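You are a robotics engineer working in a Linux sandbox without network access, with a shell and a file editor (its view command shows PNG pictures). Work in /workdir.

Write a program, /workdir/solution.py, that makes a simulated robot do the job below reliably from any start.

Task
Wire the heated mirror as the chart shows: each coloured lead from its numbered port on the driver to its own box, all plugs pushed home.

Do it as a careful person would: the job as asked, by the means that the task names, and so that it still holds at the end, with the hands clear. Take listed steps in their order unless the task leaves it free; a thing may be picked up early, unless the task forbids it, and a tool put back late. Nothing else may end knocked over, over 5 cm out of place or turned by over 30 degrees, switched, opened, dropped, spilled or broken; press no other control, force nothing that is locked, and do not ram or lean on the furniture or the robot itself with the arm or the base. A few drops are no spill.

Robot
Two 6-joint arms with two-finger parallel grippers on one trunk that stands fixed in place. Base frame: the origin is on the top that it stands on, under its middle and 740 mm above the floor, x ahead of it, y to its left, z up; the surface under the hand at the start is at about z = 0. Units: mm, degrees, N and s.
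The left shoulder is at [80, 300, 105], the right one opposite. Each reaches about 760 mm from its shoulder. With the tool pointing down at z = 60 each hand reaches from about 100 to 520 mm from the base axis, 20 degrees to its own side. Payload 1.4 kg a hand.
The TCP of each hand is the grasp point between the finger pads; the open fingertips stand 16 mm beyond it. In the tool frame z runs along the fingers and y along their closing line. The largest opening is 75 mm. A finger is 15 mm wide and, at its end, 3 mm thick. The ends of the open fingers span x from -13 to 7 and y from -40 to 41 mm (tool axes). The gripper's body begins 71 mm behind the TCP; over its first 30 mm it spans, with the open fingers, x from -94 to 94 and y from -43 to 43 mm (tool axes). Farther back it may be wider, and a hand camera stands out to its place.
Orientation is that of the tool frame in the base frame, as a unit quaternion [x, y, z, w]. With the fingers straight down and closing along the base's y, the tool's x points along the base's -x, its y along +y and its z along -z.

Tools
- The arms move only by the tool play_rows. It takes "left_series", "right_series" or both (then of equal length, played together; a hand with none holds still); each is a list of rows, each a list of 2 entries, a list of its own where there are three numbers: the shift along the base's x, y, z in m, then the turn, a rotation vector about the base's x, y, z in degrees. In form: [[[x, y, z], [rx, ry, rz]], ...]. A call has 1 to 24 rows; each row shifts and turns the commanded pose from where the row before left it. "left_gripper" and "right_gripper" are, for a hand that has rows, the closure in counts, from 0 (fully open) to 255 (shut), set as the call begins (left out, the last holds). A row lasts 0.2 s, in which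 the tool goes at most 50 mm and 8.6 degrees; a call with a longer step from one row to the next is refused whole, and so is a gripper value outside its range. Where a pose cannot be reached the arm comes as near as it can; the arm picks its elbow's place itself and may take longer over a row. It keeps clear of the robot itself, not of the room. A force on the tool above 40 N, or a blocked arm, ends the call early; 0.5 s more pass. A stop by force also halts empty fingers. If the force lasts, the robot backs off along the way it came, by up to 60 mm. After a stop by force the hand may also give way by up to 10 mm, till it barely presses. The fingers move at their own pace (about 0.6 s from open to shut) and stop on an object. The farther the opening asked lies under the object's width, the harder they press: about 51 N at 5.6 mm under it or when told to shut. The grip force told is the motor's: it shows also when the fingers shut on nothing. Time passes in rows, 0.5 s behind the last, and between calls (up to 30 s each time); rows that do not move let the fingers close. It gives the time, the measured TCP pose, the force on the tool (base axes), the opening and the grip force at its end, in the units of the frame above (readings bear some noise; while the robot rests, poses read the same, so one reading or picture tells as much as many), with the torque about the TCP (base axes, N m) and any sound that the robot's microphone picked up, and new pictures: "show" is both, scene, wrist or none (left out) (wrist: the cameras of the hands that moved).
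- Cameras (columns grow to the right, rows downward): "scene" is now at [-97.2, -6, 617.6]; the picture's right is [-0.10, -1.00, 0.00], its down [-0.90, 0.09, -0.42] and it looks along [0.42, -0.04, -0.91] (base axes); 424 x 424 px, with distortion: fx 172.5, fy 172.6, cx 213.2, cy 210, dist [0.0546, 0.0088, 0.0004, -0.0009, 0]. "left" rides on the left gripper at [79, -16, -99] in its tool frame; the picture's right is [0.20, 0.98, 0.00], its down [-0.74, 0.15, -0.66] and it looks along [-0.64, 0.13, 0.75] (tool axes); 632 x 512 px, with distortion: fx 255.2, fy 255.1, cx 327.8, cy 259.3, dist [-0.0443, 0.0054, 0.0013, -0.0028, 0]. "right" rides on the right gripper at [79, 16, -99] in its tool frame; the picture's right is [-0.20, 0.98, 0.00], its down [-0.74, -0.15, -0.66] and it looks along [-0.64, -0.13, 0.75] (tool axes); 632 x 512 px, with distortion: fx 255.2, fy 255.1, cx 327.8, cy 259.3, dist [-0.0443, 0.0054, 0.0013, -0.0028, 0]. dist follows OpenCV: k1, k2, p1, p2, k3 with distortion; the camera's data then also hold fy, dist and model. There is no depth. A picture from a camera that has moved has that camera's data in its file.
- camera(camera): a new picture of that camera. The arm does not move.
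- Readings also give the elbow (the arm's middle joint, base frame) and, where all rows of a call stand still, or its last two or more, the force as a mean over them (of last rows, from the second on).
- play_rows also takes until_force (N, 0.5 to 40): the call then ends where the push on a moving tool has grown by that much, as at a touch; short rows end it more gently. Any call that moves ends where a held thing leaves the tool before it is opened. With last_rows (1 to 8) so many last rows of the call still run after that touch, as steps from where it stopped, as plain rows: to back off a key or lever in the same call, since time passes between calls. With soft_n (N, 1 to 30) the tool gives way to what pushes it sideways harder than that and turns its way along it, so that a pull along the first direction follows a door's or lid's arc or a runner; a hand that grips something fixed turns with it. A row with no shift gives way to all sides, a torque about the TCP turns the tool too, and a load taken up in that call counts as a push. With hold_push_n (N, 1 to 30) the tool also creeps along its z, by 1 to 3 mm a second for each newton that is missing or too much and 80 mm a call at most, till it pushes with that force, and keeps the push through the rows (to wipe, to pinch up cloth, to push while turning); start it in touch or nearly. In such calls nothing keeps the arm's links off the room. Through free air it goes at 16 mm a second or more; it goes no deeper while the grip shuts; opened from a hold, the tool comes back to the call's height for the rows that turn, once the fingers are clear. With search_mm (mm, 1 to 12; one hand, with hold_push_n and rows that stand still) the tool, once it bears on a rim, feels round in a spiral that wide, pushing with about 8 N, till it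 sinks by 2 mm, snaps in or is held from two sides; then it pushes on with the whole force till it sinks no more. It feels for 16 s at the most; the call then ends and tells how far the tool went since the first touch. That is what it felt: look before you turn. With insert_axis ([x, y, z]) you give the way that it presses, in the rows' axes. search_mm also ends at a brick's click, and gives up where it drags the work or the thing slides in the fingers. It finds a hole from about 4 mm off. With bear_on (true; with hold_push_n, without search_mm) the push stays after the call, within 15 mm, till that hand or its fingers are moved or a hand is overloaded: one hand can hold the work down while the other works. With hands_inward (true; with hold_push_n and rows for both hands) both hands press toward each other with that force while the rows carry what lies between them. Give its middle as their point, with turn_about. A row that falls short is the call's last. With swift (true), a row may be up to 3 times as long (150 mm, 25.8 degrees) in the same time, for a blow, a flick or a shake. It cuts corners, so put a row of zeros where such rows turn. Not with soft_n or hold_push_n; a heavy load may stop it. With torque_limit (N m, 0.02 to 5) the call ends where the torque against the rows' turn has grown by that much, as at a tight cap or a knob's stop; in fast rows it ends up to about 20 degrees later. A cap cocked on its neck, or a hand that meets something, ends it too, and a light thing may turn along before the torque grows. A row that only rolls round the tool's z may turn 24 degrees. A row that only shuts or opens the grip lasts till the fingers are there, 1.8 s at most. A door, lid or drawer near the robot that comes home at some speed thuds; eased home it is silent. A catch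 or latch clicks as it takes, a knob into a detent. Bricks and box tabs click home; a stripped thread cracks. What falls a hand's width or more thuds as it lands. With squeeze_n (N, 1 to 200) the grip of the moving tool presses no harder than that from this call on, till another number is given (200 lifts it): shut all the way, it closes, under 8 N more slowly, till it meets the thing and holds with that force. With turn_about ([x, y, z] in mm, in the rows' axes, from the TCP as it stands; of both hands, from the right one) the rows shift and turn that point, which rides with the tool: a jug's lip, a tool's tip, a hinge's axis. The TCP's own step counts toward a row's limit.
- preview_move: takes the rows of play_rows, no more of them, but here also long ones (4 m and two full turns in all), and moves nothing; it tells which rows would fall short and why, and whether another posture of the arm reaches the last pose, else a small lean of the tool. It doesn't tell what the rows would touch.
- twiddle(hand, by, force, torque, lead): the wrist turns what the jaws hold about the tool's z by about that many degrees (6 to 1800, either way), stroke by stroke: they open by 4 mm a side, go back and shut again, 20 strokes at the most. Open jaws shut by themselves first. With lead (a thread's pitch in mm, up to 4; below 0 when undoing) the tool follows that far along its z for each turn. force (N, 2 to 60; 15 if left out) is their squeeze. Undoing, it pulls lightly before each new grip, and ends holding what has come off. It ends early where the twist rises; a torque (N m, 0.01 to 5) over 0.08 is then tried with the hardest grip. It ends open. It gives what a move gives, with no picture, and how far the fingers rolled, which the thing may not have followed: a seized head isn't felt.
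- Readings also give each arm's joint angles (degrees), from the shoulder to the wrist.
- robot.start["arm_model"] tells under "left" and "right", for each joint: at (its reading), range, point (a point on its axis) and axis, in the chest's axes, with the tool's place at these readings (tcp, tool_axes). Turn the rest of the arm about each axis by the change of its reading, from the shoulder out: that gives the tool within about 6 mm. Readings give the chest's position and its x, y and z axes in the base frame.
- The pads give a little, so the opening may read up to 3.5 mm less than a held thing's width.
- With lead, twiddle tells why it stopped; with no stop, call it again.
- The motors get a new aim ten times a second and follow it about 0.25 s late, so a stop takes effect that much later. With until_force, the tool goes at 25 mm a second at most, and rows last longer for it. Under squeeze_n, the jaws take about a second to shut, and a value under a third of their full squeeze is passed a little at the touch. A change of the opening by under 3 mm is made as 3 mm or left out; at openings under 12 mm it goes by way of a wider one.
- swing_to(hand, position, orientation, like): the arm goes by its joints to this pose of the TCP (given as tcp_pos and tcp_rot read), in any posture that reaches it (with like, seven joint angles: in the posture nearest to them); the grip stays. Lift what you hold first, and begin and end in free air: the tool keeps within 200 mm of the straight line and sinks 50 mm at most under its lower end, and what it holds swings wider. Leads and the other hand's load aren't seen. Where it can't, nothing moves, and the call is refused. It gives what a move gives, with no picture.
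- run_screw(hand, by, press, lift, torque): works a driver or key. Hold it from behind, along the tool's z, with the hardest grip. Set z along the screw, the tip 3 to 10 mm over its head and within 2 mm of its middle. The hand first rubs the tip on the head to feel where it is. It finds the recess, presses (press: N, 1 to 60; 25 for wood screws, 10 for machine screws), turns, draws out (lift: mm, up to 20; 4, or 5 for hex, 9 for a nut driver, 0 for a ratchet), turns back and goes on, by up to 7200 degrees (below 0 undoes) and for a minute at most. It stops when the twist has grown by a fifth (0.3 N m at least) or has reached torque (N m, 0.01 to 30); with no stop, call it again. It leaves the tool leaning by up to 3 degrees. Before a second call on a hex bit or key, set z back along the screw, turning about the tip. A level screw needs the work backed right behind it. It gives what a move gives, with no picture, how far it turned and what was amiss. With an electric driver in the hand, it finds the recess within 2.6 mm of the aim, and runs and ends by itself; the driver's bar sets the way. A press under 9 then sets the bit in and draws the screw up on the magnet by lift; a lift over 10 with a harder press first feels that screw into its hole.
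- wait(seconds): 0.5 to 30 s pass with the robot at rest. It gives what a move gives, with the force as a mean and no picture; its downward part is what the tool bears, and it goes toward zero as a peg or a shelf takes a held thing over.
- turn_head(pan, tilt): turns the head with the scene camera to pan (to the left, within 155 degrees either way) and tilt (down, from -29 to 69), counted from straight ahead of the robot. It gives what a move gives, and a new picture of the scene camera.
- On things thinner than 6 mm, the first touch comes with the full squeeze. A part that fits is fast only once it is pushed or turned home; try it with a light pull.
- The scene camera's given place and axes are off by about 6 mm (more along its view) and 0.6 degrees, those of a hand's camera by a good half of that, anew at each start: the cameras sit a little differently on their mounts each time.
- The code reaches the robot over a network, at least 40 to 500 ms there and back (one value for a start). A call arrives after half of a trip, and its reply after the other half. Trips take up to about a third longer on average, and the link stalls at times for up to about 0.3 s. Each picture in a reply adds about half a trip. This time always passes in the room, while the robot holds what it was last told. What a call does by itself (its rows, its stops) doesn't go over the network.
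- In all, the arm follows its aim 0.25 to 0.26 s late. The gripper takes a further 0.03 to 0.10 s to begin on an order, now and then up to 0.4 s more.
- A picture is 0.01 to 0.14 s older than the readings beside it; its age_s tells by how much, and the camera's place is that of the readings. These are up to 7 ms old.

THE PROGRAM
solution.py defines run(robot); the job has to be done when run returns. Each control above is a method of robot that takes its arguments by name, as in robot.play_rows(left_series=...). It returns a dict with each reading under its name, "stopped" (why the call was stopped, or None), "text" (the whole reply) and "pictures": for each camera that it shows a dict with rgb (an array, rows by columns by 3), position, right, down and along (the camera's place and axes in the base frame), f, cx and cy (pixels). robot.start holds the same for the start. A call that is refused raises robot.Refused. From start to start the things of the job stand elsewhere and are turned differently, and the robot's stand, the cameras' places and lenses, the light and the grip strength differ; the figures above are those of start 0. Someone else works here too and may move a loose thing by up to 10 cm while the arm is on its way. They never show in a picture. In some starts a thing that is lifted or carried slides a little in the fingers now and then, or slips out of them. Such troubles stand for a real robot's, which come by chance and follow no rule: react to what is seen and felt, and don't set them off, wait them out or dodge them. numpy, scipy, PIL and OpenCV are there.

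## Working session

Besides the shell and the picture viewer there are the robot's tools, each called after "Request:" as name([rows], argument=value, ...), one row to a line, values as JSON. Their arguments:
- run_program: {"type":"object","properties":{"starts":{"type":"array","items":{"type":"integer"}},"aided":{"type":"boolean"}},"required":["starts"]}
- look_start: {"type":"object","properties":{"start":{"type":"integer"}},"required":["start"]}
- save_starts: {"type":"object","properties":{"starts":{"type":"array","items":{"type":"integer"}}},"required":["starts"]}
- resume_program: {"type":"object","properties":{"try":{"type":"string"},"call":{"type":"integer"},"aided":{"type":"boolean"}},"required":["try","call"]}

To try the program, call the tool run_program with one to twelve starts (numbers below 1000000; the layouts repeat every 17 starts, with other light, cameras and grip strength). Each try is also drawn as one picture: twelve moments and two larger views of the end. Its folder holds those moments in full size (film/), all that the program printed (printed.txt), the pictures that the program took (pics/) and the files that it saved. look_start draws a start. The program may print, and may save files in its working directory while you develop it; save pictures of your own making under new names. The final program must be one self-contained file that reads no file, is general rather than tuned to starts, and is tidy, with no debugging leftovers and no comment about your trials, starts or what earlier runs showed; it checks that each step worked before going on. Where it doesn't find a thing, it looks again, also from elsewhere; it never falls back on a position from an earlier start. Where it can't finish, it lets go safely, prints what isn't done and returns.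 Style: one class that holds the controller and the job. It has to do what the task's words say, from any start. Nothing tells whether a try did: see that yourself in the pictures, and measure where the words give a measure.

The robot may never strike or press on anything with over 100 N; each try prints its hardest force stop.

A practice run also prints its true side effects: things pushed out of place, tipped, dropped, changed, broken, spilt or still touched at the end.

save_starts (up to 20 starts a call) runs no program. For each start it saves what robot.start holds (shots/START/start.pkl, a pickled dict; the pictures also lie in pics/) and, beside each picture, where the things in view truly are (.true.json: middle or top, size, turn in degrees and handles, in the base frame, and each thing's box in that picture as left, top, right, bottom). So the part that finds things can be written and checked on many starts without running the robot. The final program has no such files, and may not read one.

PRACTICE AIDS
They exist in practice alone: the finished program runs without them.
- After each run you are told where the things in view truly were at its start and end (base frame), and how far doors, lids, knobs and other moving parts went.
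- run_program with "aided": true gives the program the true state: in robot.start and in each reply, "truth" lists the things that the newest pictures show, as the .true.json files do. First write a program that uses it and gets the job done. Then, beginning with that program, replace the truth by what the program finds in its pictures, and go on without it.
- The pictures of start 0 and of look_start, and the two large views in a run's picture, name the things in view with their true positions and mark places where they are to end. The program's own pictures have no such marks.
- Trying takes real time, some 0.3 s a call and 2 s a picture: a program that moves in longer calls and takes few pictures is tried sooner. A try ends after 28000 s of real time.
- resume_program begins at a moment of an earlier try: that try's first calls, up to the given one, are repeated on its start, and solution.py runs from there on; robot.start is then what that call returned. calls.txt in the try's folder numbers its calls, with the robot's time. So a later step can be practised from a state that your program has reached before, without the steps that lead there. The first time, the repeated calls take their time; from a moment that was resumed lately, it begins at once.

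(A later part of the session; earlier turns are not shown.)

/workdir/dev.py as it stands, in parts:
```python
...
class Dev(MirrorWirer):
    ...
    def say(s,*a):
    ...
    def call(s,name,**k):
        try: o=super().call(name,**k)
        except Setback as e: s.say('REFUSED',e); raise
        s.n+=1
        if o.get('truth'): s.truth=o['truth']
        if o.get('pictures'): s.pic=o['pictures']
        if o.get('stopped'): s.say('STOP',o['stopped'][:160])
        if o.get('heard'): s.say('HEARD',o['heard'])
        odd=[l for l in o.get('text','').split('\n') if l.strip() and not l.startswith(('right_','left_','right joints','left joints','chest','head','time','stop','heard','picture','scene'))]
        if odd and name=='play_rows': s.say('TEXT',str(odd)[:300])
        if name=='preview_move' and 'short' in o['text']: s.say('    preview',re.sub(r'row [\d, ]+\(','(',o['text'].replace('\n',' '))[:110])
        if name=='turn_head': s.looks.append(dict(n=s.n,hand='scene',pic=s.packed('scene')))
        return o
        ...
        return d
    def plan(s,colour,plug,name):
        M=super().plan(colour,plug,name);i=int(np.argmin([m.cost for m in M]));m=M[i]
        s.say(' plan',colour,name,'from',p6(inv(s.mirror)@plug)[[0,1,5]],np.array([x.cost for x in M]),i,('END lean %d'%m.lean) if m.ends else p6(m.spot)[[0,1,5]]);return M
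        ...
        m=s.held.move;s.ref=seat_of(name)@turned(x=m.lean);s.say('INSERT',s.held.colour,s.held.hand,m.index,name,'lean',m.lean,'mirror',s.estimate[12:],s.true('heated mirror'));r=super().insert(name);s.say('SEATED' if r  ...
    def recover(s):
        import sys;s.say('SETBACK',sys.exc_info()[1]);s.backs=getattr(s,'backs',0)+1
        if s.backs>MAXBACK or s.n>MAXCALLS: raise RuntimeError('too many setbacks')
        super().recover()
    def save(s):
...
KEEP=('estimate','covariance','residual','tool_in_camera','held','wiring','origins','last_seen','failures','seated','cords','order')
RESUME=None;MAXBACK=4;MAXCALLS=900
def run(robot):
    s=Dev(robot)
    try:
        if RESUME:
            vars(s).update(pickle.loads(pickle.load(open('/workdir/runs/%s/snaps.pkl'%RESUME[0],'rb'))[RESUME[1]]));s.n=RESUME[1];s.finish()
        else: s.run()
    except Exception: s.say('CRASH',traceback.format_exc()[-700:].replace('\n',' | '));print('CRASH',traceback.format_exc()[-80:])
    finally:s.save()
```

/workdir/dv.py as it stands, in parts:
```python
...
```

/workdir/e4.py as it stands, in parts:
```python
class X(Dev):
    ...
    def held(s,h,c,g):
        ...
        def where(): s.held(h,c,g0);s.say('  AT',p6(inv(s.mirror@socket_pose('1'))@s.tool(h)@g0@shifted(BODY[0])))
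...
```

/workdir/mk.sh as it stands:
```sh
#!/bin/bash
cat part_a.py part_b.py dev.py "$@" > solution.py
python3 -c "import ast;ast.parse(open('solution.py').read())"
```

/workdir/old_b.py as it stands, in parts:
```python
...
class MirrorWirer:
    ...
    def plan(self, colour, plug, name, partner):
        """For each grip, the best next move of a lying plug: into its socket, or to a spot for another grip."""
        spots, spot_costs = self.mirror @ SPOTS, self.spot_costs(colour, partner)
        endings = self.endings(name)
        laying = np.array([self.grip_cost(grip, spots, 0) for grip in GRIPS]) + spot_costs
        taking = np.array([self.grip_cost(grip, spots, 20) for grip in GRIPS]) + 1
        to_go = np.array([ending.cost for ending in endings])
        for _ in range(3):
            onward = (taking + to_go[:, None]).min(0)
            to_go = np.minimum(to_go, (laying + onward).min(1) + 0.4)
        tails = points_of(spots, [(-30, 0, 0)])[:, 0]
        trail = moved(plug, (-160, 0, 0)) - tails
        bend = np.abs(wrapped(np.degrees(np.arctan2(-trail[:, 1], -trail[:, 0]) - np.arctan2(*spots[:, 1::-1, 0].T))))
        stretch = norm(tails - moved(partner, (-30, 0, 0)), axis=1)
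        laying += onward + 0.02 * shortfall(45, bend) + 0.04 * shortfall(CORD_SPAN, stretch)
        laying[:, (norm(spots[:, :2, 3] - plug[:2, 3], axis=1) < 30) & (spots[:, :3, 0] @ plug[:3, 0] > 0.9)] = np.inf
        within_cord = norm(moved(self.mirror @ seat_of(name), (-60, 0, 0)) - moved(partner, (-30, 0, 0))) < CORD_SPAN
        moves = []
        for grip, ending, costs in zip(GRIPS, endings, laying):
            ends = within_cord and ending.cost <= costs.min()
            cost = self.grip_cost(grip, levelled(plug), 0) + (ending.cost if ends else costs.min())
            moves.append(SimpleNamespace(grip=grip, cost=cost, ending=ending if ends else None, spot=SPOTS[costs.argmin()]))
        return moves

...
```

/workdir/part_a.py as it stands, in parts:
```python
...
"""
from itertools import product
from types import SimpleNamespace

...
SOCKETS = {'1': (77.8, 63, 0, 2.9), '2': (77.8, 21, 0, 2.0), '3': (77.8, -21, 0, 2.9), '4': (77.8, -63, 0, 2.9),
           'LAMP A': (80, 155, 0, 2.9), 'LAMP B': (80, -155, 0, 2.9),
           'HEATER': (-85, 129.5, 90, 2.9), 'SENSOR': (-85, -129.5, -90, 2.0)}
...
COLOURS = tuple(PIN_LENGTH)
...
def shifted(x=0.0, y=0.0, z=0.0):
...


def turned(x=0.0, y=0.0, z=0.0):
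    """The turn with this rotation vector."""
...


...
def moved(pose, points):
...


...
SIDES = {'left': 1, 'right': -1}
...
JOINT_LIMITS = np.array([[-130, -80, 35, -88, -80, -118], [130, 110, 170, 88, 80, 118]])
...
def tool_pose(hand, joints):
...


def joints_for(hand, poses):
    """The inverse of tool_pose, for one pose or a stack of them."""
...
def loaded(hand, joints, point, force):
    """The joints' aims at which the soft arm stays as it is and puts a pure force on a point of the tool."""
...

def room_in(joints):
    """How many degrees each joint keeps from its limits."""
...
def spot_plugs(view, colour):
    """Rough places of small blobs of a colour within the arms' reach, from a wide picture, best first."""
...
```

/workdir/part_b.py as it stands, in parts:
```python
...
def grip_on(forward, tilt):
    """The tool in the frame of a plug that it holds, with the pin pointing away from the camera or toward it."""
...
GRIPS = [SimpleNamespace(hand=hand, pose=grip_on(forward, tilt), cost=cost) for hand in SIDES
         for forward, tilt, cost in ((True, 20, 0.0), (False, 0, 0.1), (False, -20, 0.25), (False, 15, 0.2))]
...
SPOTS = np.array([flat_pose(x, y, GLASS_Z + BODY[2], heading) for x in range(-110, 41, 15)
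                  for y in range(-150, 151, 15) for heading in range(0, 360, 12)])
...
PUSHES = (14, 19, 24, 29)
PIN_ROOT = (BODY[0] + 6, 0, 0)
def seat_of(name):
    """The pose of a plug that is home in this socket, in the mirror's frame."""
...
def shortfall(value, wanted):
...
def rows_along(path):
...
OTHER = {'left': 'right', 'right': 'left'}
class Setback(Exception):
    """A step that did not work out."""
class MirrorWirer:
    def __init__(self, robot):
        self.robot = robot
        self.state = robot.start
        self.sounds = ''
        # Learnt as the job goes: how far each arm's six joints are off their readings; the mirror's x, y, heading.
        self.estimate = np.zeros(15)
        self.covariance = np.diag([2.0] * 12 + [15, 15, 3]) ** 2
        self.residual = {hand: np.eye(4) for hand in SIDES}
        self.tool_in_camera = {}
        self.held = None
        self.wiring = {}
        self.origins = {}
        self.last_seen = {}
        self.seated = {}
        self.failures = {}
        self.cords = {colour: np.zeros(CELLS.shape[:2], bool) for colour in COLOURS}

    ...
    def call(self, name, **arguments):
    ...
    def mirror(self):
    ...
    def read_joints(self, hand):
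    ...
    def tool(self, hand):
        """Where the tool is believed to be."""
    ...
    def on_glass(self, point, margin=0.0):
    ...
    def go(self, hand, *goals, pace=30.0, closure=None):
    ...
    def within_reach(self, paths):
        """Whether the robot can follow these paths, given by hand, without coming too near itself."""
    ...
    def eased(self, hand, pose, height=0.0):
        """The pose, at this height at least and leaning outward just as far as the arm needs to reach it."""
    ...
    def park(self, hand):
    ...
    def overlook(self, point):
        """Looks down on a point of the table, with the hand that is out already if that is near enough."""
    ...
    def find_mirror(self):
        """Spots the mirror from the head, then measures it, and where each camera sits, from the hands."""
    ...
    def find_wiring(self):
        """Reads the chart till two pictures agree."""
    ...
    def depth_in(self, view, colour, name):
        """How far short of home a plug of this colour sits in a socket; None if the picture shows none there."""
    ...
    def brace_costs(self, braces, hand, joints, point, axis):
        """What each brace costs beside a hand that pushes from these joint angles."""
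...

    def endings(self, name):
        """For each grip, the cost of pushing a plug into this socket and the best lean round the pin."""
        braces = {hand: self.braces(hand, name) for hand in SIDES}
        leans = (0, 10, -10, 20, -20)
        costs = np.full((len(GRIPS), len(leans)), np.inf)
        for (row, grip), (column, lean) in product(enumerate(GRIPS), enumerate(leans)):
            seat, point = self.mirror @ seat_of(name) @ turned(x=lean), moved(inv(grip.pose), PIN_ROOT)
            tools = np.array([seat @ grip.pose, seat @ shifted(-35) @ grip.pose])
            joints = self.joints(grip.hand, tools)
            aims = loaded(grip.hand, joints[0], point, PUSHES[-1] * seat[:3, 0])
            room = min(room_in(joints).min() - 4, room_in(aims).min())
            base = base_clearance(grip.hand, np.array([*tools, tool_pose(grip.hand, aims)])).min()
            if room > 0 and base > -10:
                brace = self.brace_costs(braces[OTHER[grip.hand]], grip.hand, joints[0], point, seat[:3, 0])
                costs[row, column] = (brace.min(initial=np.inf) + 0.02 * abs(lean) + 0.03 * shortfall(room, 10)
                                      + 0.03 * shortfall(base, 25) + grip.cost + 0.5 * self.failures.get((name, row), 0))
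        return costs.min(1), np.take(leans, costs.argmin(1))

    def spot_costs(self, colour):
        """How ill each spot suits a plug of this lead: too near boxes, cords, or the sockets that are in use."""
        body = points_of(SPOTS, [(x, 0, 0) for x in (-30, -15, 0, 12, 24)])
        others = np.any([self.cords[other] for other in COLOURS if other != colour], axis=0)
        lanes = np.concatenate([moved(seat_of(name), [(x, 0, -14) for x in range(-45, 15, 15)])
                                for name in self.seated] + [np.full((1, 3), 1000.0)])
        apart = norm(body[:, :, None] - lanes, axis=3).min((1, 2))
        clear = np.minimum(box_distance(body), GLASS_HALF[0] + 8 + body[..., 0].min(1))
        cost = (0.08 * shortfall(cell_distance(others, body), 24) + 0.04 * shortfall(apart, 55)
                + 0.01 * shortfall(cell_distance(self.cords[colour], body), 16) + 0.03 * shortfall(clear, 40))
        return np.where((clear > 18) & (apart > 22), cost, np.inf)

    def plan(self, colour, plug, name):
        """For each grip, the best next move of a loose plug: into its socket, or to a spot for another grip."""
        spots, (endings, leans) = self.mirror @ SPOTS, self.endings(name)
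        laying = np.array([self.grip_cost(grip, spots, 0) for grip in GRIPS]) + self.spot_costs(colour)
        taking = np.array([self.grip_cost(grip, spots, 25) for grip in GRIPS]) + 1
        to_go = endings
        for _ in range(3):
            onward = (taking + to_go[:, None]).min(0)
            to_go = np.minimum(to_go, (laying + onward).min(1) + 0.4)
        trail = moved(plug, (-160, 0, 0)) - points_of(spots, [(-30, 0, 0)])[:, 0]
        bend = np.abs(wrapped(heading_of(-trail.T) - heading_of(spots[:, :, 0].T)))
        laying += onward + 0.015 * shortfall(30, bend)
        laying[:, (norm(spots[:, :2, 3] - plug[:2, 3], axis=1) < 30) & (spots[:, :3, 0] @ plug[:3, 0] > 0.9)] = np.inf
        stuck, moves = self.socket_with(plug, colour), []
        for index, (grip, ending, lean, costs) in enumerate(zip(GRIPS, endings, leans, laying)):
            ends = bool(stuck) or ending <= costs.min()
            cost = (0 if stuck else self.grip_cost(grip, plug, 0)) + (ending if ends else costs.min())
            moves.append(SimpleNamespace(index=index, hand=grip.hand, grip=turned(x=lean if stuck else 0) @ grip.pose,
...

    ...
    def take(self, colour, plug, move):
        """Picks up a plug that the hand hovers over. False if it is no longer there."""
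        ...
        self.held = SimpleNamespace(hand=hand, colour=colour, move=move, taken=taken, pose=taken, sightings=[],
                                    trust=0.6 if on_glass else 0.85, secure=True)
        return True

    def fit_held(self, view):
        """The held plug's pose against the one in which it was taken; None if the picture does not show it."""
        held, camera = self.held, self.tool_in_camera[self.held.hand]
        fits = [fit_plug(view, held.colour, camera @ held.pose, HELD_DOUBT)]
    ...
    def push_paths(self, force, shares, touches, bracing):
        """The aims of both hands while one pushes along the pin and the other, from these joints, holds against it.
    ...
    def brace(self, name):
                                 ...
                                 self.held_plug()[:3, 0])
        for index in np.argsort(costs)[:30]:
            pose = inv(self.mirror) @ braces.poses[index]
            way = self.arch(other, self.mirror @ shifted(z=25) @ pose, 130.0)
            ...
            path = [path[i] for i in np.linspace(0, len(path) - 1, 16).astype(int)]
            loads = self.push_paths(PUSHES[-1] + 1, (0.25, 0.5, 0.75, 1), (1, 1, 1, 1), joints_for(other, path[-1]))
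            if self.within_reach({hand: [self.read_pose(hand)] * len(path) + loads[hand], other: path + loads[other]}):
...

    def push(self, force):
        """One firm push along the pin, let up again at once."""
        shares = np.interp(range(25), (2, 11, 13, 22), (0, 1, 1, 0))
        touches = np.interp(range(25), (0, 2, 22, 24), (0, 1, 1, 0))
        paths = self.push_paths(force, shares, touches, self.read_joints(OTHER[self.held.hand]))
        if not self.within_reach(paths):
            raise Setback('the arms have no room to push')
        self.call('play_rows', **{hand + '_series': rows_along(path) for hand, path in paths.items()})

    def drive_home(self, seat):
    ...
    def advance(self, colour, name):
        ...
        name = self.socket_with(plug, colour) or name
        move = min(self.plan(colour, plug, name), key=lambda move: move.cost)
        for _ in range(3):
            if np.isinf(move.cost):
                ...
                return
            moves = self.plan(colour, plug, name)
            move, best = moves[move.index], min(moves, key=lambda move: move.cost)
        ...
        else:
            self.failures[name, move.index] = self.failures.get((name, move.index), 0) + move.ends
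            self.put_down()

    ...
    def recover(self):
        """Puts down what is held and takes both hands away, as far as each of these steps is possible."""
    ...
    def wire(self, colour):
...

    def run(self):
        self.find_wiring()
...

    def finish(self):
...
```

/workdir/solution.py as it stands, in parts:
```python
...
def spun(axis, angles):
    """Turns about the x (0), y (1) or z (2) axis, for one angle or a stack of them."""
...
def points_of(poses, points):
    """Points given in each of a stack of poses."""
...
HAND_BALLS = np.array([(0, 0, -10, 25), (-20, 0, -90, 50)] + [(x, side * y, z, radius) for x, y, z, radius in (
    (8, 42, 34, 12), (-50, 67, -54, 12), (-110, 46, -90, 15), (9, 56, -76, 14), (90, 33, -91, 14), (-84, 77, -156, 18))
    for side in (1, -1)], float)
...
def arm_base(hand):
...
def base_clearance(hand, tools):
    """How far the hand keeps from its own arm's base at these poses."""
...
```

```bash
cd /workdir && cat t22.py | head -60; cat e7.py | head -60
```

```text
from dv import *
import re
from scipy.optimize import least_squares
D=[]
for f in ['runs/021_start0','runs/023_start1','runs/023_start2']: D+=pickle.load(open(f+'/prev.pkl','rb'))[0]
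S=[];body=[]
for d in D:
    ks=[k for k in d['out'] if 'short' in k];a,b=d['a'],d['b'];two=len(d['PA'])>1
    if not ks:
        if two: S.append((a,d['PA'][-1],b,d['PB'][-1],1))
        else: body.append((b,d['PB'][-1],1))
        continue
    if len(ks)>1 or not ks[0].startswith(b): continue
    m=re.search(r'\(row (\d+): ([^;]*); short by ([\d.]+)',d['out'][ks[0]]);k=int(m.group(1))
    if k<=4: continue
    P=d['PB'][k].copy();u=P[:3,3]-d['PB'][k-1][:3,3];P[:3,3]-=u*.5
    if 'other arm' in m.group(2): S.append((a,d['PA'][-1],b,P,0))
    elif 'body' in m.group(2): body.append((b,P,0))
def frames(h,P):
    q=joints_for(h,P);F1=flat_pose(*arm_base(h),q[0])@shifted(20)@turned(y=q[1])@shifted(z=UPPER_ARM);F2=F1@turned(y=q[2]-A.FOREARM_BEND)@shifted(z=FOREARM)
    return P,F1[:3,3],F2[:3,3],moved(P,-A.WRIST_TO_TCP),np.array(SIDES[h]),flat_pose(*arm_base(h),q[0])[:3,:3],arm_base(h)
pack=lambda F:[np.array([f[i] for f in F]) for i in range(7)]
Fa=pack([frames(a,Pa) for a,Pa,b,Pb,f in S]);Fb=pack([frames(b,Pb) for a,Pa,b,Pb,f in S]);fl=np.array([x[4] for x in S])
Fc=pack([frames(b,P) for b,P,f in body]);flc=np.array([x[2] for x in body])
print(len(S),fl.sum(),len(body),flc.sum())
T0=np.array([(0,30,10,18),(-10,50,-45,15),(-90,50,-100,22),(0,50,-85,18),(85,10,-92,20),(-44,50,-150,25)],float);n=len(T0)
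def balls(F,p):
    T=p[:4*n].reshape(n,4);P,E,W,V,sd=F[:5];T=np.r_[T,T*[1,-1,1,1]];L=np.tile(T[:,:3],(len(P),1,1))
    t=np.einsum('nij,nkj->nki',P[:,:3,:3],L)+P[:,None,:3,3];o=p[4*n:]
    f=np.stack([W+(E-W)*s for s in (0,.2,.4,.6,.8,1)]+[(W+V)/2],1)
    return np.concatenate([t,f],1),np.r_[T[:,3],o[:7]]
def smin(d,tau):
    d=d.reshape(len(d),-1);m=d.min(1);return m-tau*np.log(np.exp(-(d-m[:,None])/tau).sum(1)) if tau else m
def clear(p,tau):
    X,r=balls(Fa,p);Y,_=balls(Fb,p);return smin(norm(X[:,:,None]-Y[:,None],axis=3)-r[:,None]-r,tau)
def clearb(p,tau):
    X,r=balls(Fc,p);o=p[4*n+7:];c=Fc[6]+np.einsum('nij,j->ni',Fc[5],[o[0],0,0])
    own=np.stack([c*[1,1,0]+[0,0,z] for z in (0,35,70,105)],1)
    d1=norm(X[:,:2*n,None]-own[:,None],axis=3)-r[:2*n,None]-o[1:5]
    d2=(norm(X[:,:2*n,:2]-[o[5],0],axis=2)-r[:2*n]-o[6])[...,None]
    return smin(np.concatenate([d1,d2],2),tau)
p0=np.r_[T0.ravel(),30,35,30,30,35,60,45, 0,40,45,45,45,0,50]
p=p0
for tau in (6,2):
    def res(p):
        c=clear(p,tau);b=clearb(p,tau);return np.r_[np.where(fl==0,c,np.minimum(c,0)),np.where(flc==0,b,np.minimum(b,0)),(p-p0)*.15]
    p=least_squares(res,p,loss='soft_l1',f_scale=5,max_nfev=30).x
c=clear(p,0);b=clearb(p,0)
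print(p[:4*n].reshape(n,4),p[4*n:]);print(np.percentile(c[fl==0],[1,5,25,50,75,95,99]),np.percentile(c[fl==1],[1,5,25]));print(np.percentile(b[flc==0],[1,5,25,50,75,95,99]),np.percentile(b[flc==1],[1,5,25]))

import re
def rows_of(P): return [[((b[:3,3]-a[:3,3])/1000).tolist(),turn_of(b@inv(a)).tolist()] for a,b in zip(P,P[1:])]
def run(robot):
    s=Dev(robot)
    try:
        if 1: sampling(s)
        else: friction(s)
    except Exception: s.say('CRASH',traceback.format_exc()[-700:].replace('\n',' | '))
    finally: s.save()
def sampling(s):
    for h in SIDES: s.park(h)
    rng=np.random.default_rng(int(robot_seed(s)));data=[]
    def rnd(h,p):
        return flat_pose(*p,heading_of(p-arm_base(h)))@turned(x=rng.normal()*14,y=-8+rng.normal()*20)@turned(z=rng.uniform(-115,115))@turned(y=180)
    while len(data)<250:
        b='left' if rng.random()<.5 else 'right';ang=np.radians(rng.uniform(-100,50))*SIDES[b];d=np.array([np.cos(ang),np.sin(ang),0])
        pb=arm_base(b)*[1,1,0]+[0,0,rng.uniform(-20,140)]+np.array([-d[1],d[0],0])*rng.normal()*40;B=rnd(b,pb+d*200)
        Bs=[frame(B[:3,:3],pb+d*t) for t in np.linspace(290,60,21)];qb=joints_for(b,np.array(Bs));ok=room_in(qb).min(1)>2
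        n=int(np.argmin(np.r_[ok,False]))
        if n<12: continue
        PB=[tool_pose(b,q) for q in np.linspace(s.read_joints(b),qb[0],5)]+Bs[1:n]
        try: o=s.robot.preview_move(**{b+'_series':rows_of(PB)})
        except s.robot.Refused as e: continue
        data.append(dict(a=OTHER[b],b=b,PA=[s.read_pose(OTHER[b])],PB=PB,out={k:v for k,v in o.items() if k not in('truth','pictures')}))
    while len(data)<900:
        a,b=('left','right') if rng.random()<.5 else('right','left')
        pa=np.array([rng.uniform(130,480),rng.uniform(-330,330),rng.uniform(-30,130)]);A=rnd(a,pa);qa=joints_for(a,A)
        if room_in(qa).min()<3: continue
        pb=pa+np.array([rng.normal()*110,rng.normal()*30,0]);pb[2]=rng.uniform(-30,130)
        d=np.array([rng.normal()*.4,SIDES[b],0]);d/=norm(d);B=rnd(b,pb+d*150)
        Bs=[frame(B[:3,:3],pb+d*t) for t in np.linspace(330,-50,21)];qb=joints_for(b,np.array(Bs));ok=room_in(qb).min(1)>3
        n=int(np.argmin(np.r_[ok,False]))
        if n<12 or min(norm(P[:2,3]-arm_base(h)[:2]) for h,P in((a,A),(b,Bs[0])))<200: continue
        PA=[tool_pose(a,q) for q in np.linspace(s.read_joints(a),qa,5)]+[A]*(n-1)
        PB=[tool_pose(b,q) for q in np.linspace(s.read_joints(b),qb[0],5)]+Bs[1:n]
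        try: o=s.robot.preview_move(**{a+'_series':rows_of(PA),b+'_series':rows_of(PB)})
        except s.robot.Refused as e: s.say('REF',e);continue
        data.append(dict(a=a,b=b,PA=PA,PB=PB,out={k:v for k,v in o.items() if k not in('truth','pictures')}))
    pickle.dump((data,s.robot.start['arm_model']),open('prev.pkl','wb'))
def friction(s):
    s.find_mirror();L='left' if s.mirror[1,3]>0 else 'right';s.park(OTHER[L]);dn=np.array([0,0,-1.]);ax=s.mirror[:3,0]
    def prof(F,up,hold,down): return np.r_[np.linspace(0,F,up+1),[F]*hold,np.linspace(F,0,down+1)[1:]]
    def trial(tag,Fs):
        q=s.read_joints(L);P=[tool_pose(L,loaded(L,q,FINGERTIP,F)) for F in Fs];t=s.state['time'];b=s.read_pose(L)
        o=s.call('play_rows',**{L+'_series':rows_of(P)})
        s.say(tag,'dt %.1f'%(o['time']-t),'lead %.0f'%max(norm((p-P[0])[:3,3]) for p in P),'moved',(s.read_pose(L)-b)[:3,3],'F',o[L+'_force'])
    def settle():
        point=moved(s.mirror,(100,0,53));pose=flat_pose(*point,heading_of(point-arm_base(L)))@turned(y=-10)@turned(y=180)@shifted(*-FINGERTIP)
        s.cross(L,shifted(z=15)@pose,60.,closure=SHUT);s.look(L,(13,39));point=moved(s.mirror,(100,0,53));pose[:3,3]+=point-moved(pose,FINGERTIP)
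        s.go(L,shifted(z=-4)@pose,pace=8.)
    def rep():
        s.look(L,(13,39));s.say('  mirror',s.estimate[12:],s.true('heated mirror'),'tip',moved(inv(s.mirror)@s.tool(L),FINGERTIP))
    s.travel(L,shifted(z=120)@s.mirror@turned(y=180));settle();rep()
    for tag,a in (('N24 hold',(24,4,14,4)),('N28 hold',(28,4,14,4)),('N32 slow',(32,18,1,5)),('N32 hold',(32,4,14,4))):
        trial(tag,[f*dn for f in prof(*a)])
    rep()
    for N,T in ((10,8),(10,12),(10,16),(20,12),(20,16),(20,20),(20,24),(20,28),(15,20)):
        settle();rep()
        n=np.r_[0,.33,.66,[1]*17,.66,.33,0]*N;t=np.r_[0,0,0,prof(T,7,2,7),0,0,0]
```

```bash
cd /workdir && cat > e8.py <<'EOF'

def run(robot):
    s=Dev(robot);P=pickle.load(open('/workdir/mirrors.pkl','rb'));data=[]
    try:
        for h in SIDES: s.park(h)
        for st,name in ((0,'SENSOR'),(6,'SENSOR'),(10,'SENSOR'),(2,'SENSOR'),(7,'SENSOR'),(15,'SENSOR'),(10,'HEATER'),(12,'HEATER'),(16,'HEATER'),(15,'HEATER'),(6,'HEATER'),(13,'HEATER'),(9,'HEATER')):
            s.estimate[12:]=P[st];h='left' if name=='HEATER' else 'right'
            for tilt in (-30,-20,-10,0,15,30):
              for lean in (0,15,-15,30,-30):
                g=grip_on(False,tilt);seat=s.mirror@seat_of(name)@turned(x=lean);point=moved(inv(g),PIN_ROOT)
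                q=joints_for(h,seat@g)
                if room_in(q).min()<0: continue
                q0=joints_for(h,shifted(z=100)@seat@g);q0=np.clip(q0,*JOINT_LIMITS)
                path=list(tool_pose(h,np.linspace(s.read_joints(h),q0,6)))+[seat@g]
                F=np.arange(2,33,2);aims=loaded(h,q,point,np.outer(F,seat[:3,0]))
                o=s.robot.preview_move(**{h+'_series':rows_along(path+list(tool_pose(h,aims)))})
                data.append(dict(st=st,name=name,h=h,tilt=tilt,lean=lean,q=q,aims=aims,text=o['text']))
    except Exception: s.say('CRASH',traceback.format_exc()[-700:].replace('\n',' | '))
    finally: pickle.dump(data,open('prev.pkl','wb'));s.save()
EOF
./mk.sh e8.py
```

```text
(no output)
```

Request:
run_program(starts=[0], aided=true)

```text
start 0: the program ran to its end; ended at 112 s after 378 calls; force stops 0; side effects: none; picture: runs/024_start0/film.png
truly, at the start (base frame, mm): yellow lead middle [384.0, -384.0, 11.0]; yellow plug middle [262.0, -372.0, 15.0], turned -86.0 degrees; yellow plug middle [265.0, -414.0, 15.0], turned -86.0 degrees; blue lead middle [352.0, 390.0, 11.0]; blue plug middle [230.0, 365.0, 15.0], turned -88.0 degrees; red lead middle [390.0, -468.0, 11.0]; red plug middle [268.0, -456.0, 15.0], turned -86.0 degrees; red plug middle [271.0, -498.0, 15.0], turned -86.0 degrees; green lead middle [355.0, 306.0, 11.0]; green plug middle [234.0, 323.0, 15.0], turned -88.0 degrees; green plug middle [235.0, 281.0, 15.0], turned -88.0 degrees; lead board middle [324.0, 347.0, 4.0], turned -88.0 degrees; cable board middle [357.0, -429.0, 4.0], turned -86.0 degrees; wiring chart middle [612.0, 290.0, 133.0], turned -92.0 degrees; heated mirror middle [288.0, -26.0, 27.0], turned -101.0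 degrees; folded green t-shirt middle [615.0, -499.0, 10.0], turned -1.0 degrees
truly, at the end (base frame, mm): yellow lead middle [384.0, -384.0, 11.0]; yellow plug middle [262.0, -372.0, 15.0], turned -86.0 degrees; yellow plug middle [265.0, -414.0, 15.0], turned -86.0 degrees; blue lead middle [352.0, 390.0, 11.0]; blue plug middle [229.0, 407.0, 15.0], turned -88.0 degrees; blue plug middle [230.0, 365.0, 15.0], turned -88.0 degrees; red lead middle [390.0, -468.0, 11.0]; red plug middle [268.0, -456.0, 15.0], turned -86.0 degrees; red plug middle [271.0, -498.0, 15.0], turned -86.0 degrees; green lead middle [355.0, 306.0, 11.0]; green plug middle [234.0, 323.0, 15.0], turned -88.0 degrees; green plug middle [235.0, 281.0, 15.0], turned -88.0 degrees; cable board middle [357.0, -429.0, 4.0], turned -86.0 degrees; lead board middle [324.0, 347.0, 4.0], turned -88.0 degrees
```

```bash
cd /workdir && ./mk.sh && cat > t28.py <<'EOF'
import pickle,re
exec(open('solution.py').read())
D=pickle.load(open('runs/024_start0/prev.pkl','rb'));print(len(D));print(D[1]['text'][:600])
rows=[];last=None
for d in D:
    m=re.search(r'row ([\d, ]+)\(row (\d+): ([^;]*);',d['text'].replace('rows','row'))
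    k=int(m.group(2)) if m else None
    d['F']=32 if not m else (k-7)*2 if k>6 else -9;d['why']=m.group(3) if m else ''
    d['base']=base_clearance(d['h'],tool_pose(d['h'],np.r_[d['q'][None],d['aims']]));d['room']=room_in(np.r_[d['q'][None],d['aims']]).min(1)
import collections
print(collections.Counter(d['why'] for d in D))
for key in dict.fromkeys((d['st'],d['name']) for d in D):
    E=sorted([d for d in D if (d['st'],d['name'])==key],key=lambda d:(-d['F'],abs(d['lean'])))
    print(key,' '.join('t%d/l%d:%d(b%d)'%(d['tilt'],d['lean'],d['F'],d['base'][max(d['F'],0)//2]) for d in E[:9]))
EOF
python3 t28.py
```

```text
376
right hand would fall short: row 12, 13, 14, 15, 16, 17, 18, 19, 20, 21, 22 (row 12: joint 4 at its end (1 is at the shoulder); short by 9.0 mm and 3.0 degrees; no clear posture reaches the last pose from here)
Counter({"the arm would meet the robot's body": 179, 'joint 4 at its end (1 is at the shoulder)': 172, '': 25})
(0, 'SENSOR') t15/l-30:30(b-11) t0/l0:22(b-21) t-10/l15:22(b-6) t0/l-15:22(b-4) t-10/l30:22(b8) t-10/l0:20(b2) t0/l15:20(b-7) t30/l-30:20(b-16) t-20/l30:18(b33)
(6, 'SENSOR') t15/l-30:30(b-32) t0/l-15:22(b-14) t-10/l0:20(b-11) t0/l-30:20(b15) t-20/l15:16(b21) t-10/l-15:16(b21) t-20/l30:16(b28) t-20/l0:14(b32) t-10/l30:14(b29)
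(10, 'SENSOR') t15/l-30:28(b-19) t-10/l15:24(b-14) t-10/l0:22(b-16) t0/l-15:22(b-15) t-20/l30:22(b10) t-20/l15:20(b6) t30/l-30:20(b13) t-20/l0:16(b20) t30/l-15:16(b-8)
(2, 'SENSOR') t15/l-15:32(b-19) t30/l-30:32(b16) t0/l15:30(b-6) t0/l30:30(b19) t15/l-30:28(b28) t0/l0:26(b0) t30/l-15:26(b-12) t-10/l30:26(b33) t15/l0:24(b0)
(7, 'SENSOR') t15/l-30:32(b-4) t0/l-15:24(b-14) t-30/l15:22(b2) t-10/l-15:22(b-8) t-30/l0:20(b1) t-20/l0:20(b-4) t0/l-30:20(b0) t-20/l-15:18(b0) t-10/l0:16(b-7)
(15, 'SENSOR') t0/l15:32(b0) t15/l-15:32(b-14) t0/l30:32(b11) t30/l-30:32(b29) t15/l0:30(b-24) t-10/l30:30(b30) t30/l-15:28(b5) t0/l0:26(b5) t15/l15:26(b2)
(10, 'HEATER') t15/l30:30(b-25) t0/l15:24(b-14) t-10/l0:20(b-1) t0/l30:20(b24) t-10/l15:18(b21) t-20/l-15:16(b31) t-20/l-30:16(b38) t-10/l-30:16(b28) t-20/l0:14(b42)
(12, 'HEATER') t15/l30:30(b-3) t0/l-15:26(b-15) t-10/l-30:26(b11) t30/l30:26(b2) t0/l0:24(b-16) t-10/l-15:24(b1) t0/l15:22(b8) t-10/l0:20(b16) t15/l15:20(b19)
(16, 'HEATER') t30/l15:32(b-1) t15/l30:32(b0) t30/l30:32(b0) t0/l30:22(b-7) t-20/l15:20(b-8) t-30/l0:18(b-6) t-10/l15:18(b-14) t-10/l30:18(b-4) t-30/l15:16(b-3)
(15, 'HEATER') t30/l30:32(b-10) t15/l30:30(b-15) t-10/l-15:26(b-5) t15/l15:26(b-25) t-10/l0:24(b-10) t0/l15:24(b-12) t30/l15:24(b6) t-20/l-30:24(b15) t0/l0:22(b-16)
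(6, 'HEATER') t15/l15:32(b-21) t30/l15:32(b-6) t-10/l-30:32(b13) t30/l30:32(b12) t0/l0:30(b-10) t-10/l-15:28(b11) t0/l-15:28(b4) t-20/l-30:28(b30) t15/l30:28(b15)
(13, 'HEATER') t30/l15:32(b-10) t15/l30:32(b-2) t30/l30:32(b-2) t15/l15:30(b-17) t0/l15:28(b-8) t-30/l-15:24(b10) t-20/l0:22(b3) t-10/l0:22(b-3) t-20/l-15:22(b8)
(9, 'HEATER') t30/l0:32(b25) t-10/l15:32(b7) t0/l15:32(b8) t15/l15:32(b19) t30/l15:32(b40) t15/l30:32(b50) t30/l30:32(b55) t0/l30:30(b45) t15/l0:28(b-4)
```

```bash
cd /workdir && python3 - <<'EOF'
s=open('part_b.py').read()
def rep(a,b):
    global s
    assert s.count(a)==1,(s.count(a),a)
    s=s.replace(a,b)
rep("leans = (0, 10, -10, 20, -20)","leans = (0, 10, -10, 20, -20, 30, -30)")
rep("""            if room > 0 and base > -10:
""","""            if room > 0 and base > -40:
""")
rep("""                                      + 0.03 * shortfall(base, 25) + grip.cost + 0.5 * self.failures.get((name, row), 0))""",
"""                                      + 0.015 * shortfall(base, 15) + grip.cost + 0.5 * self.failures[name, row])""")
rep("self.failures = {}","self.failures = Counter()")
rep("self.failures[name, move.index] = self.failures.get((name, move.index), 0) + move.ends","self.failures[name, move.index] += move.ends")
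rep("""        for index in np.argsort(costs)[:30]:
""","""        for force, index in product(PUSHES[:1:-1], np.argsort(costs)[:15]):
""")
rep("loads = self.push_paths(PUSHES[-1] + 1, (0.25","loads = self.push_paths(force - 1, (0.25")
rep('''        """One firm push along the pin, let up again at once."""''','''        """One firm push along the pin, as near to this force as the arms have room for, let up again at once."""''')
rep("""        paths = self.push_paths(force, shares, touches, self.read_joints(OTHER[self.held.hand]))
        if not self.within_reach(paths):
            raise Setback('the arms have no room to push')
        self.call('play_rows', **{hand + '_series': rows_along(path) for hand, path in paths.items()})
""","""        for less in range(8):
            paths = self.push_paths(force - less, shares, touches, self.read_joints(OTHER[self.held.hand]))
            if self.within_reach(paths):
                self.call('play_rows', **{hand + '_series': rows_along(path) for hand, path in paths.items()})
                return
        raise Setback('the arms have no room to push')
""")
rep("""                                    trust=0.6 if on_glass else 0.85, secure=True)
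        return True
""","""                                    trust=0.6 if on_glass else 0.85, secure=True)
        if not self.on_glass(plug[:3, 3], 15):
            inward = self.mirror[:2, 3] - plug[:2, 3]
            self.go(hand, self.eased(hand, shifted(*12 * inward / norm(inward), 50) @ self.tool(hand)), pace=15.0)
        return True
""")
a=s.index("    def run(self):")
s=s[:a]+'''    def inspect(self):
        """Looks at each plug that was pushed home. One that is no longer so counts as loose again."""
        for name, colour in sorted(self.seated.items(), key=lambda item: SOCKETS[item[0]][1]):
            seat = (self.mirror @ seat_of(name))[:3, 3]
            depth = self.depth_in(self.overlook(seat), colour, name)
            if depth is None or depth > 4:
                del self.seated[name]
                self.last_seen[colour] = seat

    def survey(self):
        self.find_wiring()
        scene = self.find_mirror()
        self.last_seen = {colour: place for colour in COLOURS for place in spot_plugs(scene, colour)[:1]}
        self.order.sort(key=lambda colour: norm(self.last_seen.get(colour, np.full(2, 2000))[:2] - self.mirror[:2, 3]))

    def work(self):
        for _ in range(3):
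            for colour in self.order:
                self.wire(colour)
            self.inspect()
            if len(self.seated) == len(SOCKETS):
                return

    def run(self):
        try:
            self.survey()
            self.work()
        except Setback as setback:
            print(f'Given up: {setback}')
        self.recover()
        missing = [name for name in SOCKETS if name not in self.seated]
        print(f'Not done: no plug is home in {", ".join(missing)}.' if missing else 'All plugs are home.')
'''
rep("        self.wiring = {}\n","        self.wiring = {}\n        self.order = list(COLOURS)\n")
open('part_b.py','w').write(s)
s=open('part_a.py').read()
rep("from itertools import product\n","from collections import Counter\nfrom itertools import product\n")
open('part_a.py','w').write(s)
s=open('dev.py').read()
rep("s.n=RESUME[1];s.finish()\n        else: s.run()","s.n=RESUME[1];s.survey=lambda:None\n        s.run()")
rep("    def recover(s):\n        import sys;s.say('SETBACK',sys.exc_info()[1]);s.backs=getattr(s,'backs',0)+1\n","    def inspect(s):\n        s.snaps[s.n]=pickle.dumps({k:v for k,v in vars(s).items() if k in KEEP});s.say('INSPECT');super().inspect()\n    def recover(s):\n        import sys;s.say('SETBACK',sys.exc_info()[1]);s.backs=getattr(s,'backs',0)+1\n")
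open('dev.py','w').write(s)
EOF
./mk.sh && python3 t26.py | cut -c1-200 | awk -F'|' '{print $1 "|" $7 "|" $8}'
```

```text
0 [288. -26. -11.] l0/+0 0.4 | l3/+0 0.3 | r1/+30 1.3 1.8s
1 [ 294. -132.    1.] r0/+0 0.6 | l3/+0 0.3 | r3/-10 0.5 1.1s
2 [300.  15.  -6.] l0/+0 0.3 | l1/+0 0.3 | r1/+30 0.8 1.6s
3 [ 305. -188.   11.] r0/+10 0.7 | l3/+0 0.5 | r0/+0 0.1 1.0s
4 [330. 175.   3.] l0/+0 0.3 | l3/+0 0.2 | r3/+0 0.4 0.9s
5 [ 300. -220.  -11.] r0/+10 0.5 | l3/-10 0.5 | r3/-10 0.5 0.8s
6 [250. -20.  -9.] l0/+0 0.4 | l3/+0 0.9 | l0/+30 1.3 1.6s
7 [ 318. -148.  -12.] l0/+0 0.7 | l3/+0 0.3 | r3/+0 0.8 1.0s
8 [ 321. -173.    4.] r0/+0 0.5 | l3/-10 0.5 | r1/+0 0.1 1.0s
9 [303. 167.   3.] l0/+0 0.3 | l3/+10 0.5 | r3/+0 0.4 0.9s
10 [233.  -2.   5.] l0/+0 0.3 | l3/-20 1.4 | l0/-30 1.2 1.6s
11 [ 319. -152.    4.] r0/+0 0.5 | l3/+0 0.4 | r1/+0 0.1 1.1s
12 [290.   9.   7.] l0/+0 0.4 | l1/-30 1.1 | r3/+0 0.4 1.5s
13 [279.  69.  -3.] l0/+0 0.4 | l1/+0 0.7 | r3/+0 0.5 1.4s
14 [ 317. -199.    3.] r0/+0 0.5 | l3/-10 0.5 | r0/+0 0.1 0.9s
15 [281.  29.   1.] l0/+0 0.4 | l1/-10 1.1 | r1/+20 0.7 1.5s
16 [280. 130.   3.] l0/+0 0.3 | l3/+10 0.9 | r3/+0 0.3 1.0s
```

```bash
cd /workdir && cat > t29.py <<'EOF'
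import pickle,re
exec(open('solution.py').read())
from scipy.optimize import least_squares
D=pickle.load(open('runs/024_start0/prev.pkl','rb'));B=[];OK=[]
for d in D:
    m=re.search(r'row ([\d, ]+)\(row (\d+): ([^;]*);',d['text'].replace('rows','row'));k=int(m.group(2)) if m else 23
    Q=np.r_[d['q'][None],d['aims']];i=k-6  # first failing index
    if i<=0: continue
    if m and 'body' in m.group(3): B.append((d['h'],(Q[i]+Q[i-1])/2,d))
    OK.append((d['h'],Q[i-1]))
print(len(B),len(OK))
def loc(h,q):
    T=tool_pose(h,q);b=inv(T)@np.r_[arm_base(h)[:2],0,1];return T,b
for h,q,d in B[::6]:
    T=tool_pose(h,q);bl=points_of(T,HAND_BALLS[:,:3])-arm_base(h);c=norm(np.c_[bl[:,:2],np.maximum(bl[:,2],0)],axis=1)-HAND_BALLS[:,3]-60;j=c.argmin()
    print(d['st'],h[0],d['tilt'],d['lean'],q.round(),'tcp',(T[:3,3]).round(),'ball',j,bl[j].round()+[0,0,105],'%.0f'%c[j])
pickle.dump((B,OK),open('body.pkl','wb'))
EOF
python3 t29.py
```

```text
146 334
0 r -10 30 [ 77.  11. 127.  85. -28.  -5.] tcp [ 154. -226.   90.] ball 2 [64. 42. 57.] 5
0 r 15 -15 [ 43.  -5. 133.  70.  13.  32.] tcp [ 137. -208.   46.] ball 10 [ 57.  20. 156.] 5
6 r -10 30 [ 86.  11. 125.  80. -26. -12.] tcp [ 133. -190.   70.] ball 2 [47. 84. 29.] 24
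6 r 15 -15 [ 51. -10. 135.  61.  17.  26.] tcp [ 127. -170.   39.] ball 10 [ 41.  41. 133.] -10
10 r 0 -15 [ 56.   6. 125.  87.  -0.  38.] tcp [ 138. -234.   84.] ball 2 [29. 43. 77.] -20
10 r 30 0 [ 50. -29. 149.  50.  14.  40.] tcp [ 143. -180.   23.] ball 10 [58.  6. 85.] -16
2 r 15 15 [ 64.  -9. 139.  62. -16.  22.] tcp [ 167. -223.   38.] ball 10 [ 53.  19. 144.] -5
7 r -30 15 [ 51.  10. 134.  87. -28.  16.] tcp [ 172. -305.   99.] ball 2 [ 67. -32.  84.] 2
7 r 0 0 [ 31. -15. 139.  72.  -9.  45.] tcp [ 169. -302.   57.] ball 2 [ 62. -10.  32.] -10
7 r 30 0 [  2. -31. 147.  61.  18.  72.] tcp [ 190. -284.   32.] ball 8 [ 70.  -1. 103.] -4
15 r 30 15 [ 58. -24. 152.  43.  -5.  34.] tcp [ 171. -199.    5.] ball 10 [66.  3. 82.] -8
10 l 0 -15 [-81.  -1. 130.  70.  16.  -4.] tcp [127. 184.  56.] ball 11 [  7. -64. 162.] 12
10 l 15 -30 [-94. -14. 142.  45.  31.   1.] tcp [134. 123.  39.] ball 11 [  4. -75.  86.] 1
12 l 15 0 [-53. -10. 137.  67.   1. -27.] tcp [146. 224.  42.] ball 11 [ 52. -13. 153.] -2
12 l 30 -15 [-60. -32. 152.  36.   4. -27.] tcp [178. 156.  22.] ball 11 [ 60. -34.  68.] -5
16 l -20 -15 [-60.  -7. 141.  70.  24. -21.] tcp [172. 273.  58.] ball 9 [ 44. -60. 115.] 1
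16 l 0 -15 [-52. -32. 148.  59.  14. -36.] tcp [180. 252.  44.] ball 9 [ 47. -47. 104.] -7
15 l 0 0 [-54.  -2. 131.  81.  11. -32.] tcp [156. 260.  78.] ball 3 [ 50. -17.  59.] -19
15 l 15 -30 [-75. -28. 151.  38.  25. -23.] tcp [188. 161.  37.] ball 11 [ 63. -34.  85.] -2
6 l 0 -30 [-80.  -6. 142.  69.  36. -19.] tcp [181. 241.  68.] ball 9 [ 36. -65. 109.] 0
6 l 30 -30 [-69. -41. 162.  33.  16. -40.] tcp [182. 180.  10.] ball 11 [84. -3. 58.] 10
13 l 0 0 [-47. -10. 137.  75.  12. -44.] tcp [169. 276.  64.] ball 3 [65. -2. 42.] -7
13 l 15 -30 [-64. -45. 158.  47.  22. -36.] tcp [190. 227.  32.] ball 9 [ 47. -50.  71.] -5
9 l -20 0 [-37.  -4. 139.  81.  27. -46.] tcp [176. 343.  88.] ball 5 [ 54. -33. 104.] -9
9 l 0 -15 [-33. -35. 150.  58.  12. -54.] tcp [199. 294.  44.] ball 9 [ 67.  -8. 105.] -7
```

```bash
cd /workdir && cat > t30.py <<'EOF'
import pickle,re,sys
exec(open('solution.py').read())
from scipy.optimize import least_squares
B,OK=pickle.load(open('body.pkl','rb'))
old=[]
for f in ['runs/021_start0','runs/023_start1','runs/023_start2']: old+=pickle.load(open(f+'/prev.pkl','rb'))[0]
S=[(h,tool_pose(h,q),0) for h,q,d in B]+[(h,tool_pose(h,q),1) for h,q in OK];n_new=len(S)
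for d in old:
    ks=[k for k in d['out'] if 'short' in k];b=d['b']
    if len(d['PA'])>1: continue
    if not ks: S.append((b,d['PB'][-1],1));continue
    m=re.search(r'\(row (\d+): ([^;]*); short by ([\d.]+)',d['out'][ks[0]]);k=int(m.group(1))
    if k<=4 or 'body' not in m.group(2): continue
    P=d['PB'][k].copy();u=P[:3,3]-d['PB'][k-1][:3,3];P[:3,3]-=u*.5;S.append((b,P,0))
fl=np.array([x[2] for x in S]);new=np.arange(len(S))<n_new
T=np.array([shifted(*-arm_base(h)*[1,1,0])@P for h,P,f in S]);hd=np.array([joints_for(h,P)[0] for h,P,f in S])
T=spun(2,-hd)@T   # in the frame that turns with joint 1
print(len(S),(fl==0).sum())
rng=np.random.default_rng(0)
def smin(d,tau):
    d=d.reshape(len(d),-1);m=d.min(1);return m-tau*np.log(np.exp(-(d-m[:,None])/tau).sum(1)) if tau else m
def clear(p,tau,n):
    H=p[:4*n].reshape(n,4);H=np.r_[H,H*[1,-1,1,1]];X=points_of(T,H[:,:3]);C=p[4*n:].reshape(-1,3)
    c=np.c_[C[:,0],0*C[:,0],C[:,1]]
    return smin(norm(X[:,:,None]-c,axis=3)-H[:,3,None]-C[:,2],tau)
best=None
H0=np.array([(0,30,10,15),(8,42,34,12),(-50,67,-54,12),(-110,46,-90,15),(9,56,-76,14),(90,33,-91,14),(-84,77,-156,18),(60,20,-110,25),(50,30,-50,15)],float);n=len(H0)
for it in range(4):
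    p0=np.r_[H0.ravel(),0,20,50,0,60,50,20,105,50,10,150,40];p=p0+rng.normal(size=len(p0))*(8 if it else 0)
    for tau in (6,3,1):
        def res(p):
            c=clear(p,tau,n);return np.r_[np.where(fl==0,c,np.minimum(c,0))*np.where(new,1,.4),(p-p0)*.03]
        r=least_squares(res,p,loss='soft_l1',f_scale=3,max_nfev=40);p=r.x
    c=clear(p,0,n);print(it,r.cost,np.percentile(c[(fl==0)&new],[1,5,25,50,75,95,99]),np.percentile(c[(fl==0)&~new],[1,5,25,50,75,95,99]),np.percentile(c[fl==1],[1,5]))
    if best is None or r.cost<best[0]: best=(r.cost,p)
p=best[1];print(p[:4*n].reshape(n,4));print(p[4*n:].reshape(-1,3))
EOF
time python3 t30.py
```

```text
926 550
0 1563.6690923457625 [-5.4 -2.9 -0.9  0.7  2.3  5.7  7.5] [-16.5  -9.1  -3.2   0.5   4.2   9.8  15.2] [-6.5 -2.7]
1 2271.051725779637 [-5.6 -3.2 -1.2  0.4  2.1  5.4 12.7] [-12.   -8.2  -2.7   1.2   5.3  12.8  82.1] [-6.8 -2.8]
2 1782.4060288048556 [-4.5 -3.2 -0.8  0.8  2.7  6.6  9. ] [-15.2  -9.4  -3.6   0.2   4.1  11.8  37.3] [-8.1 -2.8]
3 2167.595283498687 [-5.8 -3.4 -1.3  0.7  2.7  7.2  9.4] [-10.2  -7.5  -2.8   1.    4.1  10.7  83.3] [-6.6 -3.1]
[[ -22.6   28.9  -54.     5. ]
 [ -46.1   57.3  -64.5   -2.7]
 [ -39.    36.5 -115.1   -6.6]
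 [ 102.6   94.7 -130.7   43.4]
 [  -4.8   34.9  -95.3   -6.1]
 [  56.5   22.6 -115.8    4.1]
 [ -20.9   32.8 -174.1    3.9]
 [ -23.6   16.  -137.    -8.9]
 [  31.6   35.1  -89.4   -5.3]]
[[ 87.8  90.8  18.1]
 [ 82.8 126.8  19.1]
 [131.9 152.2  20.8]
 [ 79.  165.9  16.5]]
real	2m47.515s
user	2m59.308s
sys	0m31.967s
```

```bash
cd /workdir && python3 - <<'EOF'
s=open('part_b.py').read()
def rep(a,b):
    global s
    assert s.count(a)==1,(s.count(a),a)
    s=s.replace(a,b)
a=s.index("    def endings(self, name):");b=s.index("    def spot_costs")
s=s[:a]+'''    def firmest_push(self, hand, joints, point, axis):
        """The hardest push that the robot lets a hand aim for from these joint angles."""
        self.park(OTHER[hand])
        way = np.linspace(self.read_joints(hand), joints, 7)
        for force in range(PUSHES[-1], 19, -3):
            aims = loaded(hand, joints, point, np.outer((0.5, 0.75, 1), force * axis))
            if self.within_reach({hand: list(tool_pose(hand, np.r_[way, aims]))}):
                return force
        return 0

    def endings(self, name):
        """For each grip, the cost of pushing a plug into this socket and the best lean round the pin."""
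        braces = {hand: self.braces(hand, name) for hand in SIDES}
        leans = (0, 10, -10, 20, -20, 30, -30)
        costs = np.full((len(GRIPS), len(leans)), np.inf)
        for (row, grip), (column, lean) in product(enumerate(GRIPS), enumerate(leans)):
            seat, point = self.mirror @ seat_of(name) @ turned(x=lean), moved(inv(grip.pose), PIN_ROOT)
            tools = np.array([seat @ grip.pose, seat @ shifted(-35) @ grip.pose])
            joints = self.joints(grip.hand, tools)
            pushing = grip.hand, joints[0], point, seat[:3, 0]
            aims = loaded(grip.hand, joints[0], point, PUSHES[-1] * seat[:3, 0])
            room = min(room_in(joints).min() - 4, room_in(aims).min())
            base = base_clearance(grip.hand, np.array([*tools, tool_pose(grip.hand, aims)])).min()
            if room > 0 and base > -45:
                cost = (self.brace_costs(braces[OTHER[grip.hand]], *pushing).min(initial=np.inf) + 0.02 * abs(lean)
                        + 0.03 * shortfall(room, 10) + grip.cost + 0.5 * self.failures[name, row])
                if base < 30 and cost < min(costs[row].min(), costs.min() + 1.5):
                    cost += 0.15 * (PUSHES[-1] - self.firmest_push(*pushing))
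                elif base < 30:
                    cost += 2
                costs[row, column] = cost
        return costs.min(1), np.take(leans, costs.argmin(1))

'''+s[b:]
rep("    def plan(self, colour, plug, name):","    def plan(self, colour, plug, endings, leans):")
rep("        spots, (endings, leans) = self.mirror @ SPOTS, self.endings(name)\n","        spots = self.mirror @ SPOTS\n")
rep("""        move = min(self.plan(colour, plug, name), key=lambda move: move.cost)
""","""        endings = self.endings(name)
        move = min(self.plan(colour, plug, *endings), key=lambda move: move.cost)
""")
rep("moves = self.plan(colour, plug, name)","moves = self.plan(colour, plug, *endings)")
open('part_b.py','w').write(s)
s=open('dev.py').read()
rep("""    def plan(s,colour,plug,name):
        M=super().plan(colour,plug,name);""","""    def endings(s,name):
        n=s.n;s.quiet=True;c,l=super().endings(name);s.quiet=False;s.say(' endings',name,c,l,'calls',s.n-n);return c,l
    def plan(s,colour,plug,*e):
        M=super().plan(colour,plug,*e);name='';""")
rep("if name=='preview_move' and 'short' in o['text']:","if name=='preview_move' and 'short' in o['text'] and not getattr(s,'quiet',0):")
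rep("MAXCALLS=900","MAXCALLS=1400")
open('dev.py','w').write(s)
EOF
./mk.sh
```

```text
(no output)
```

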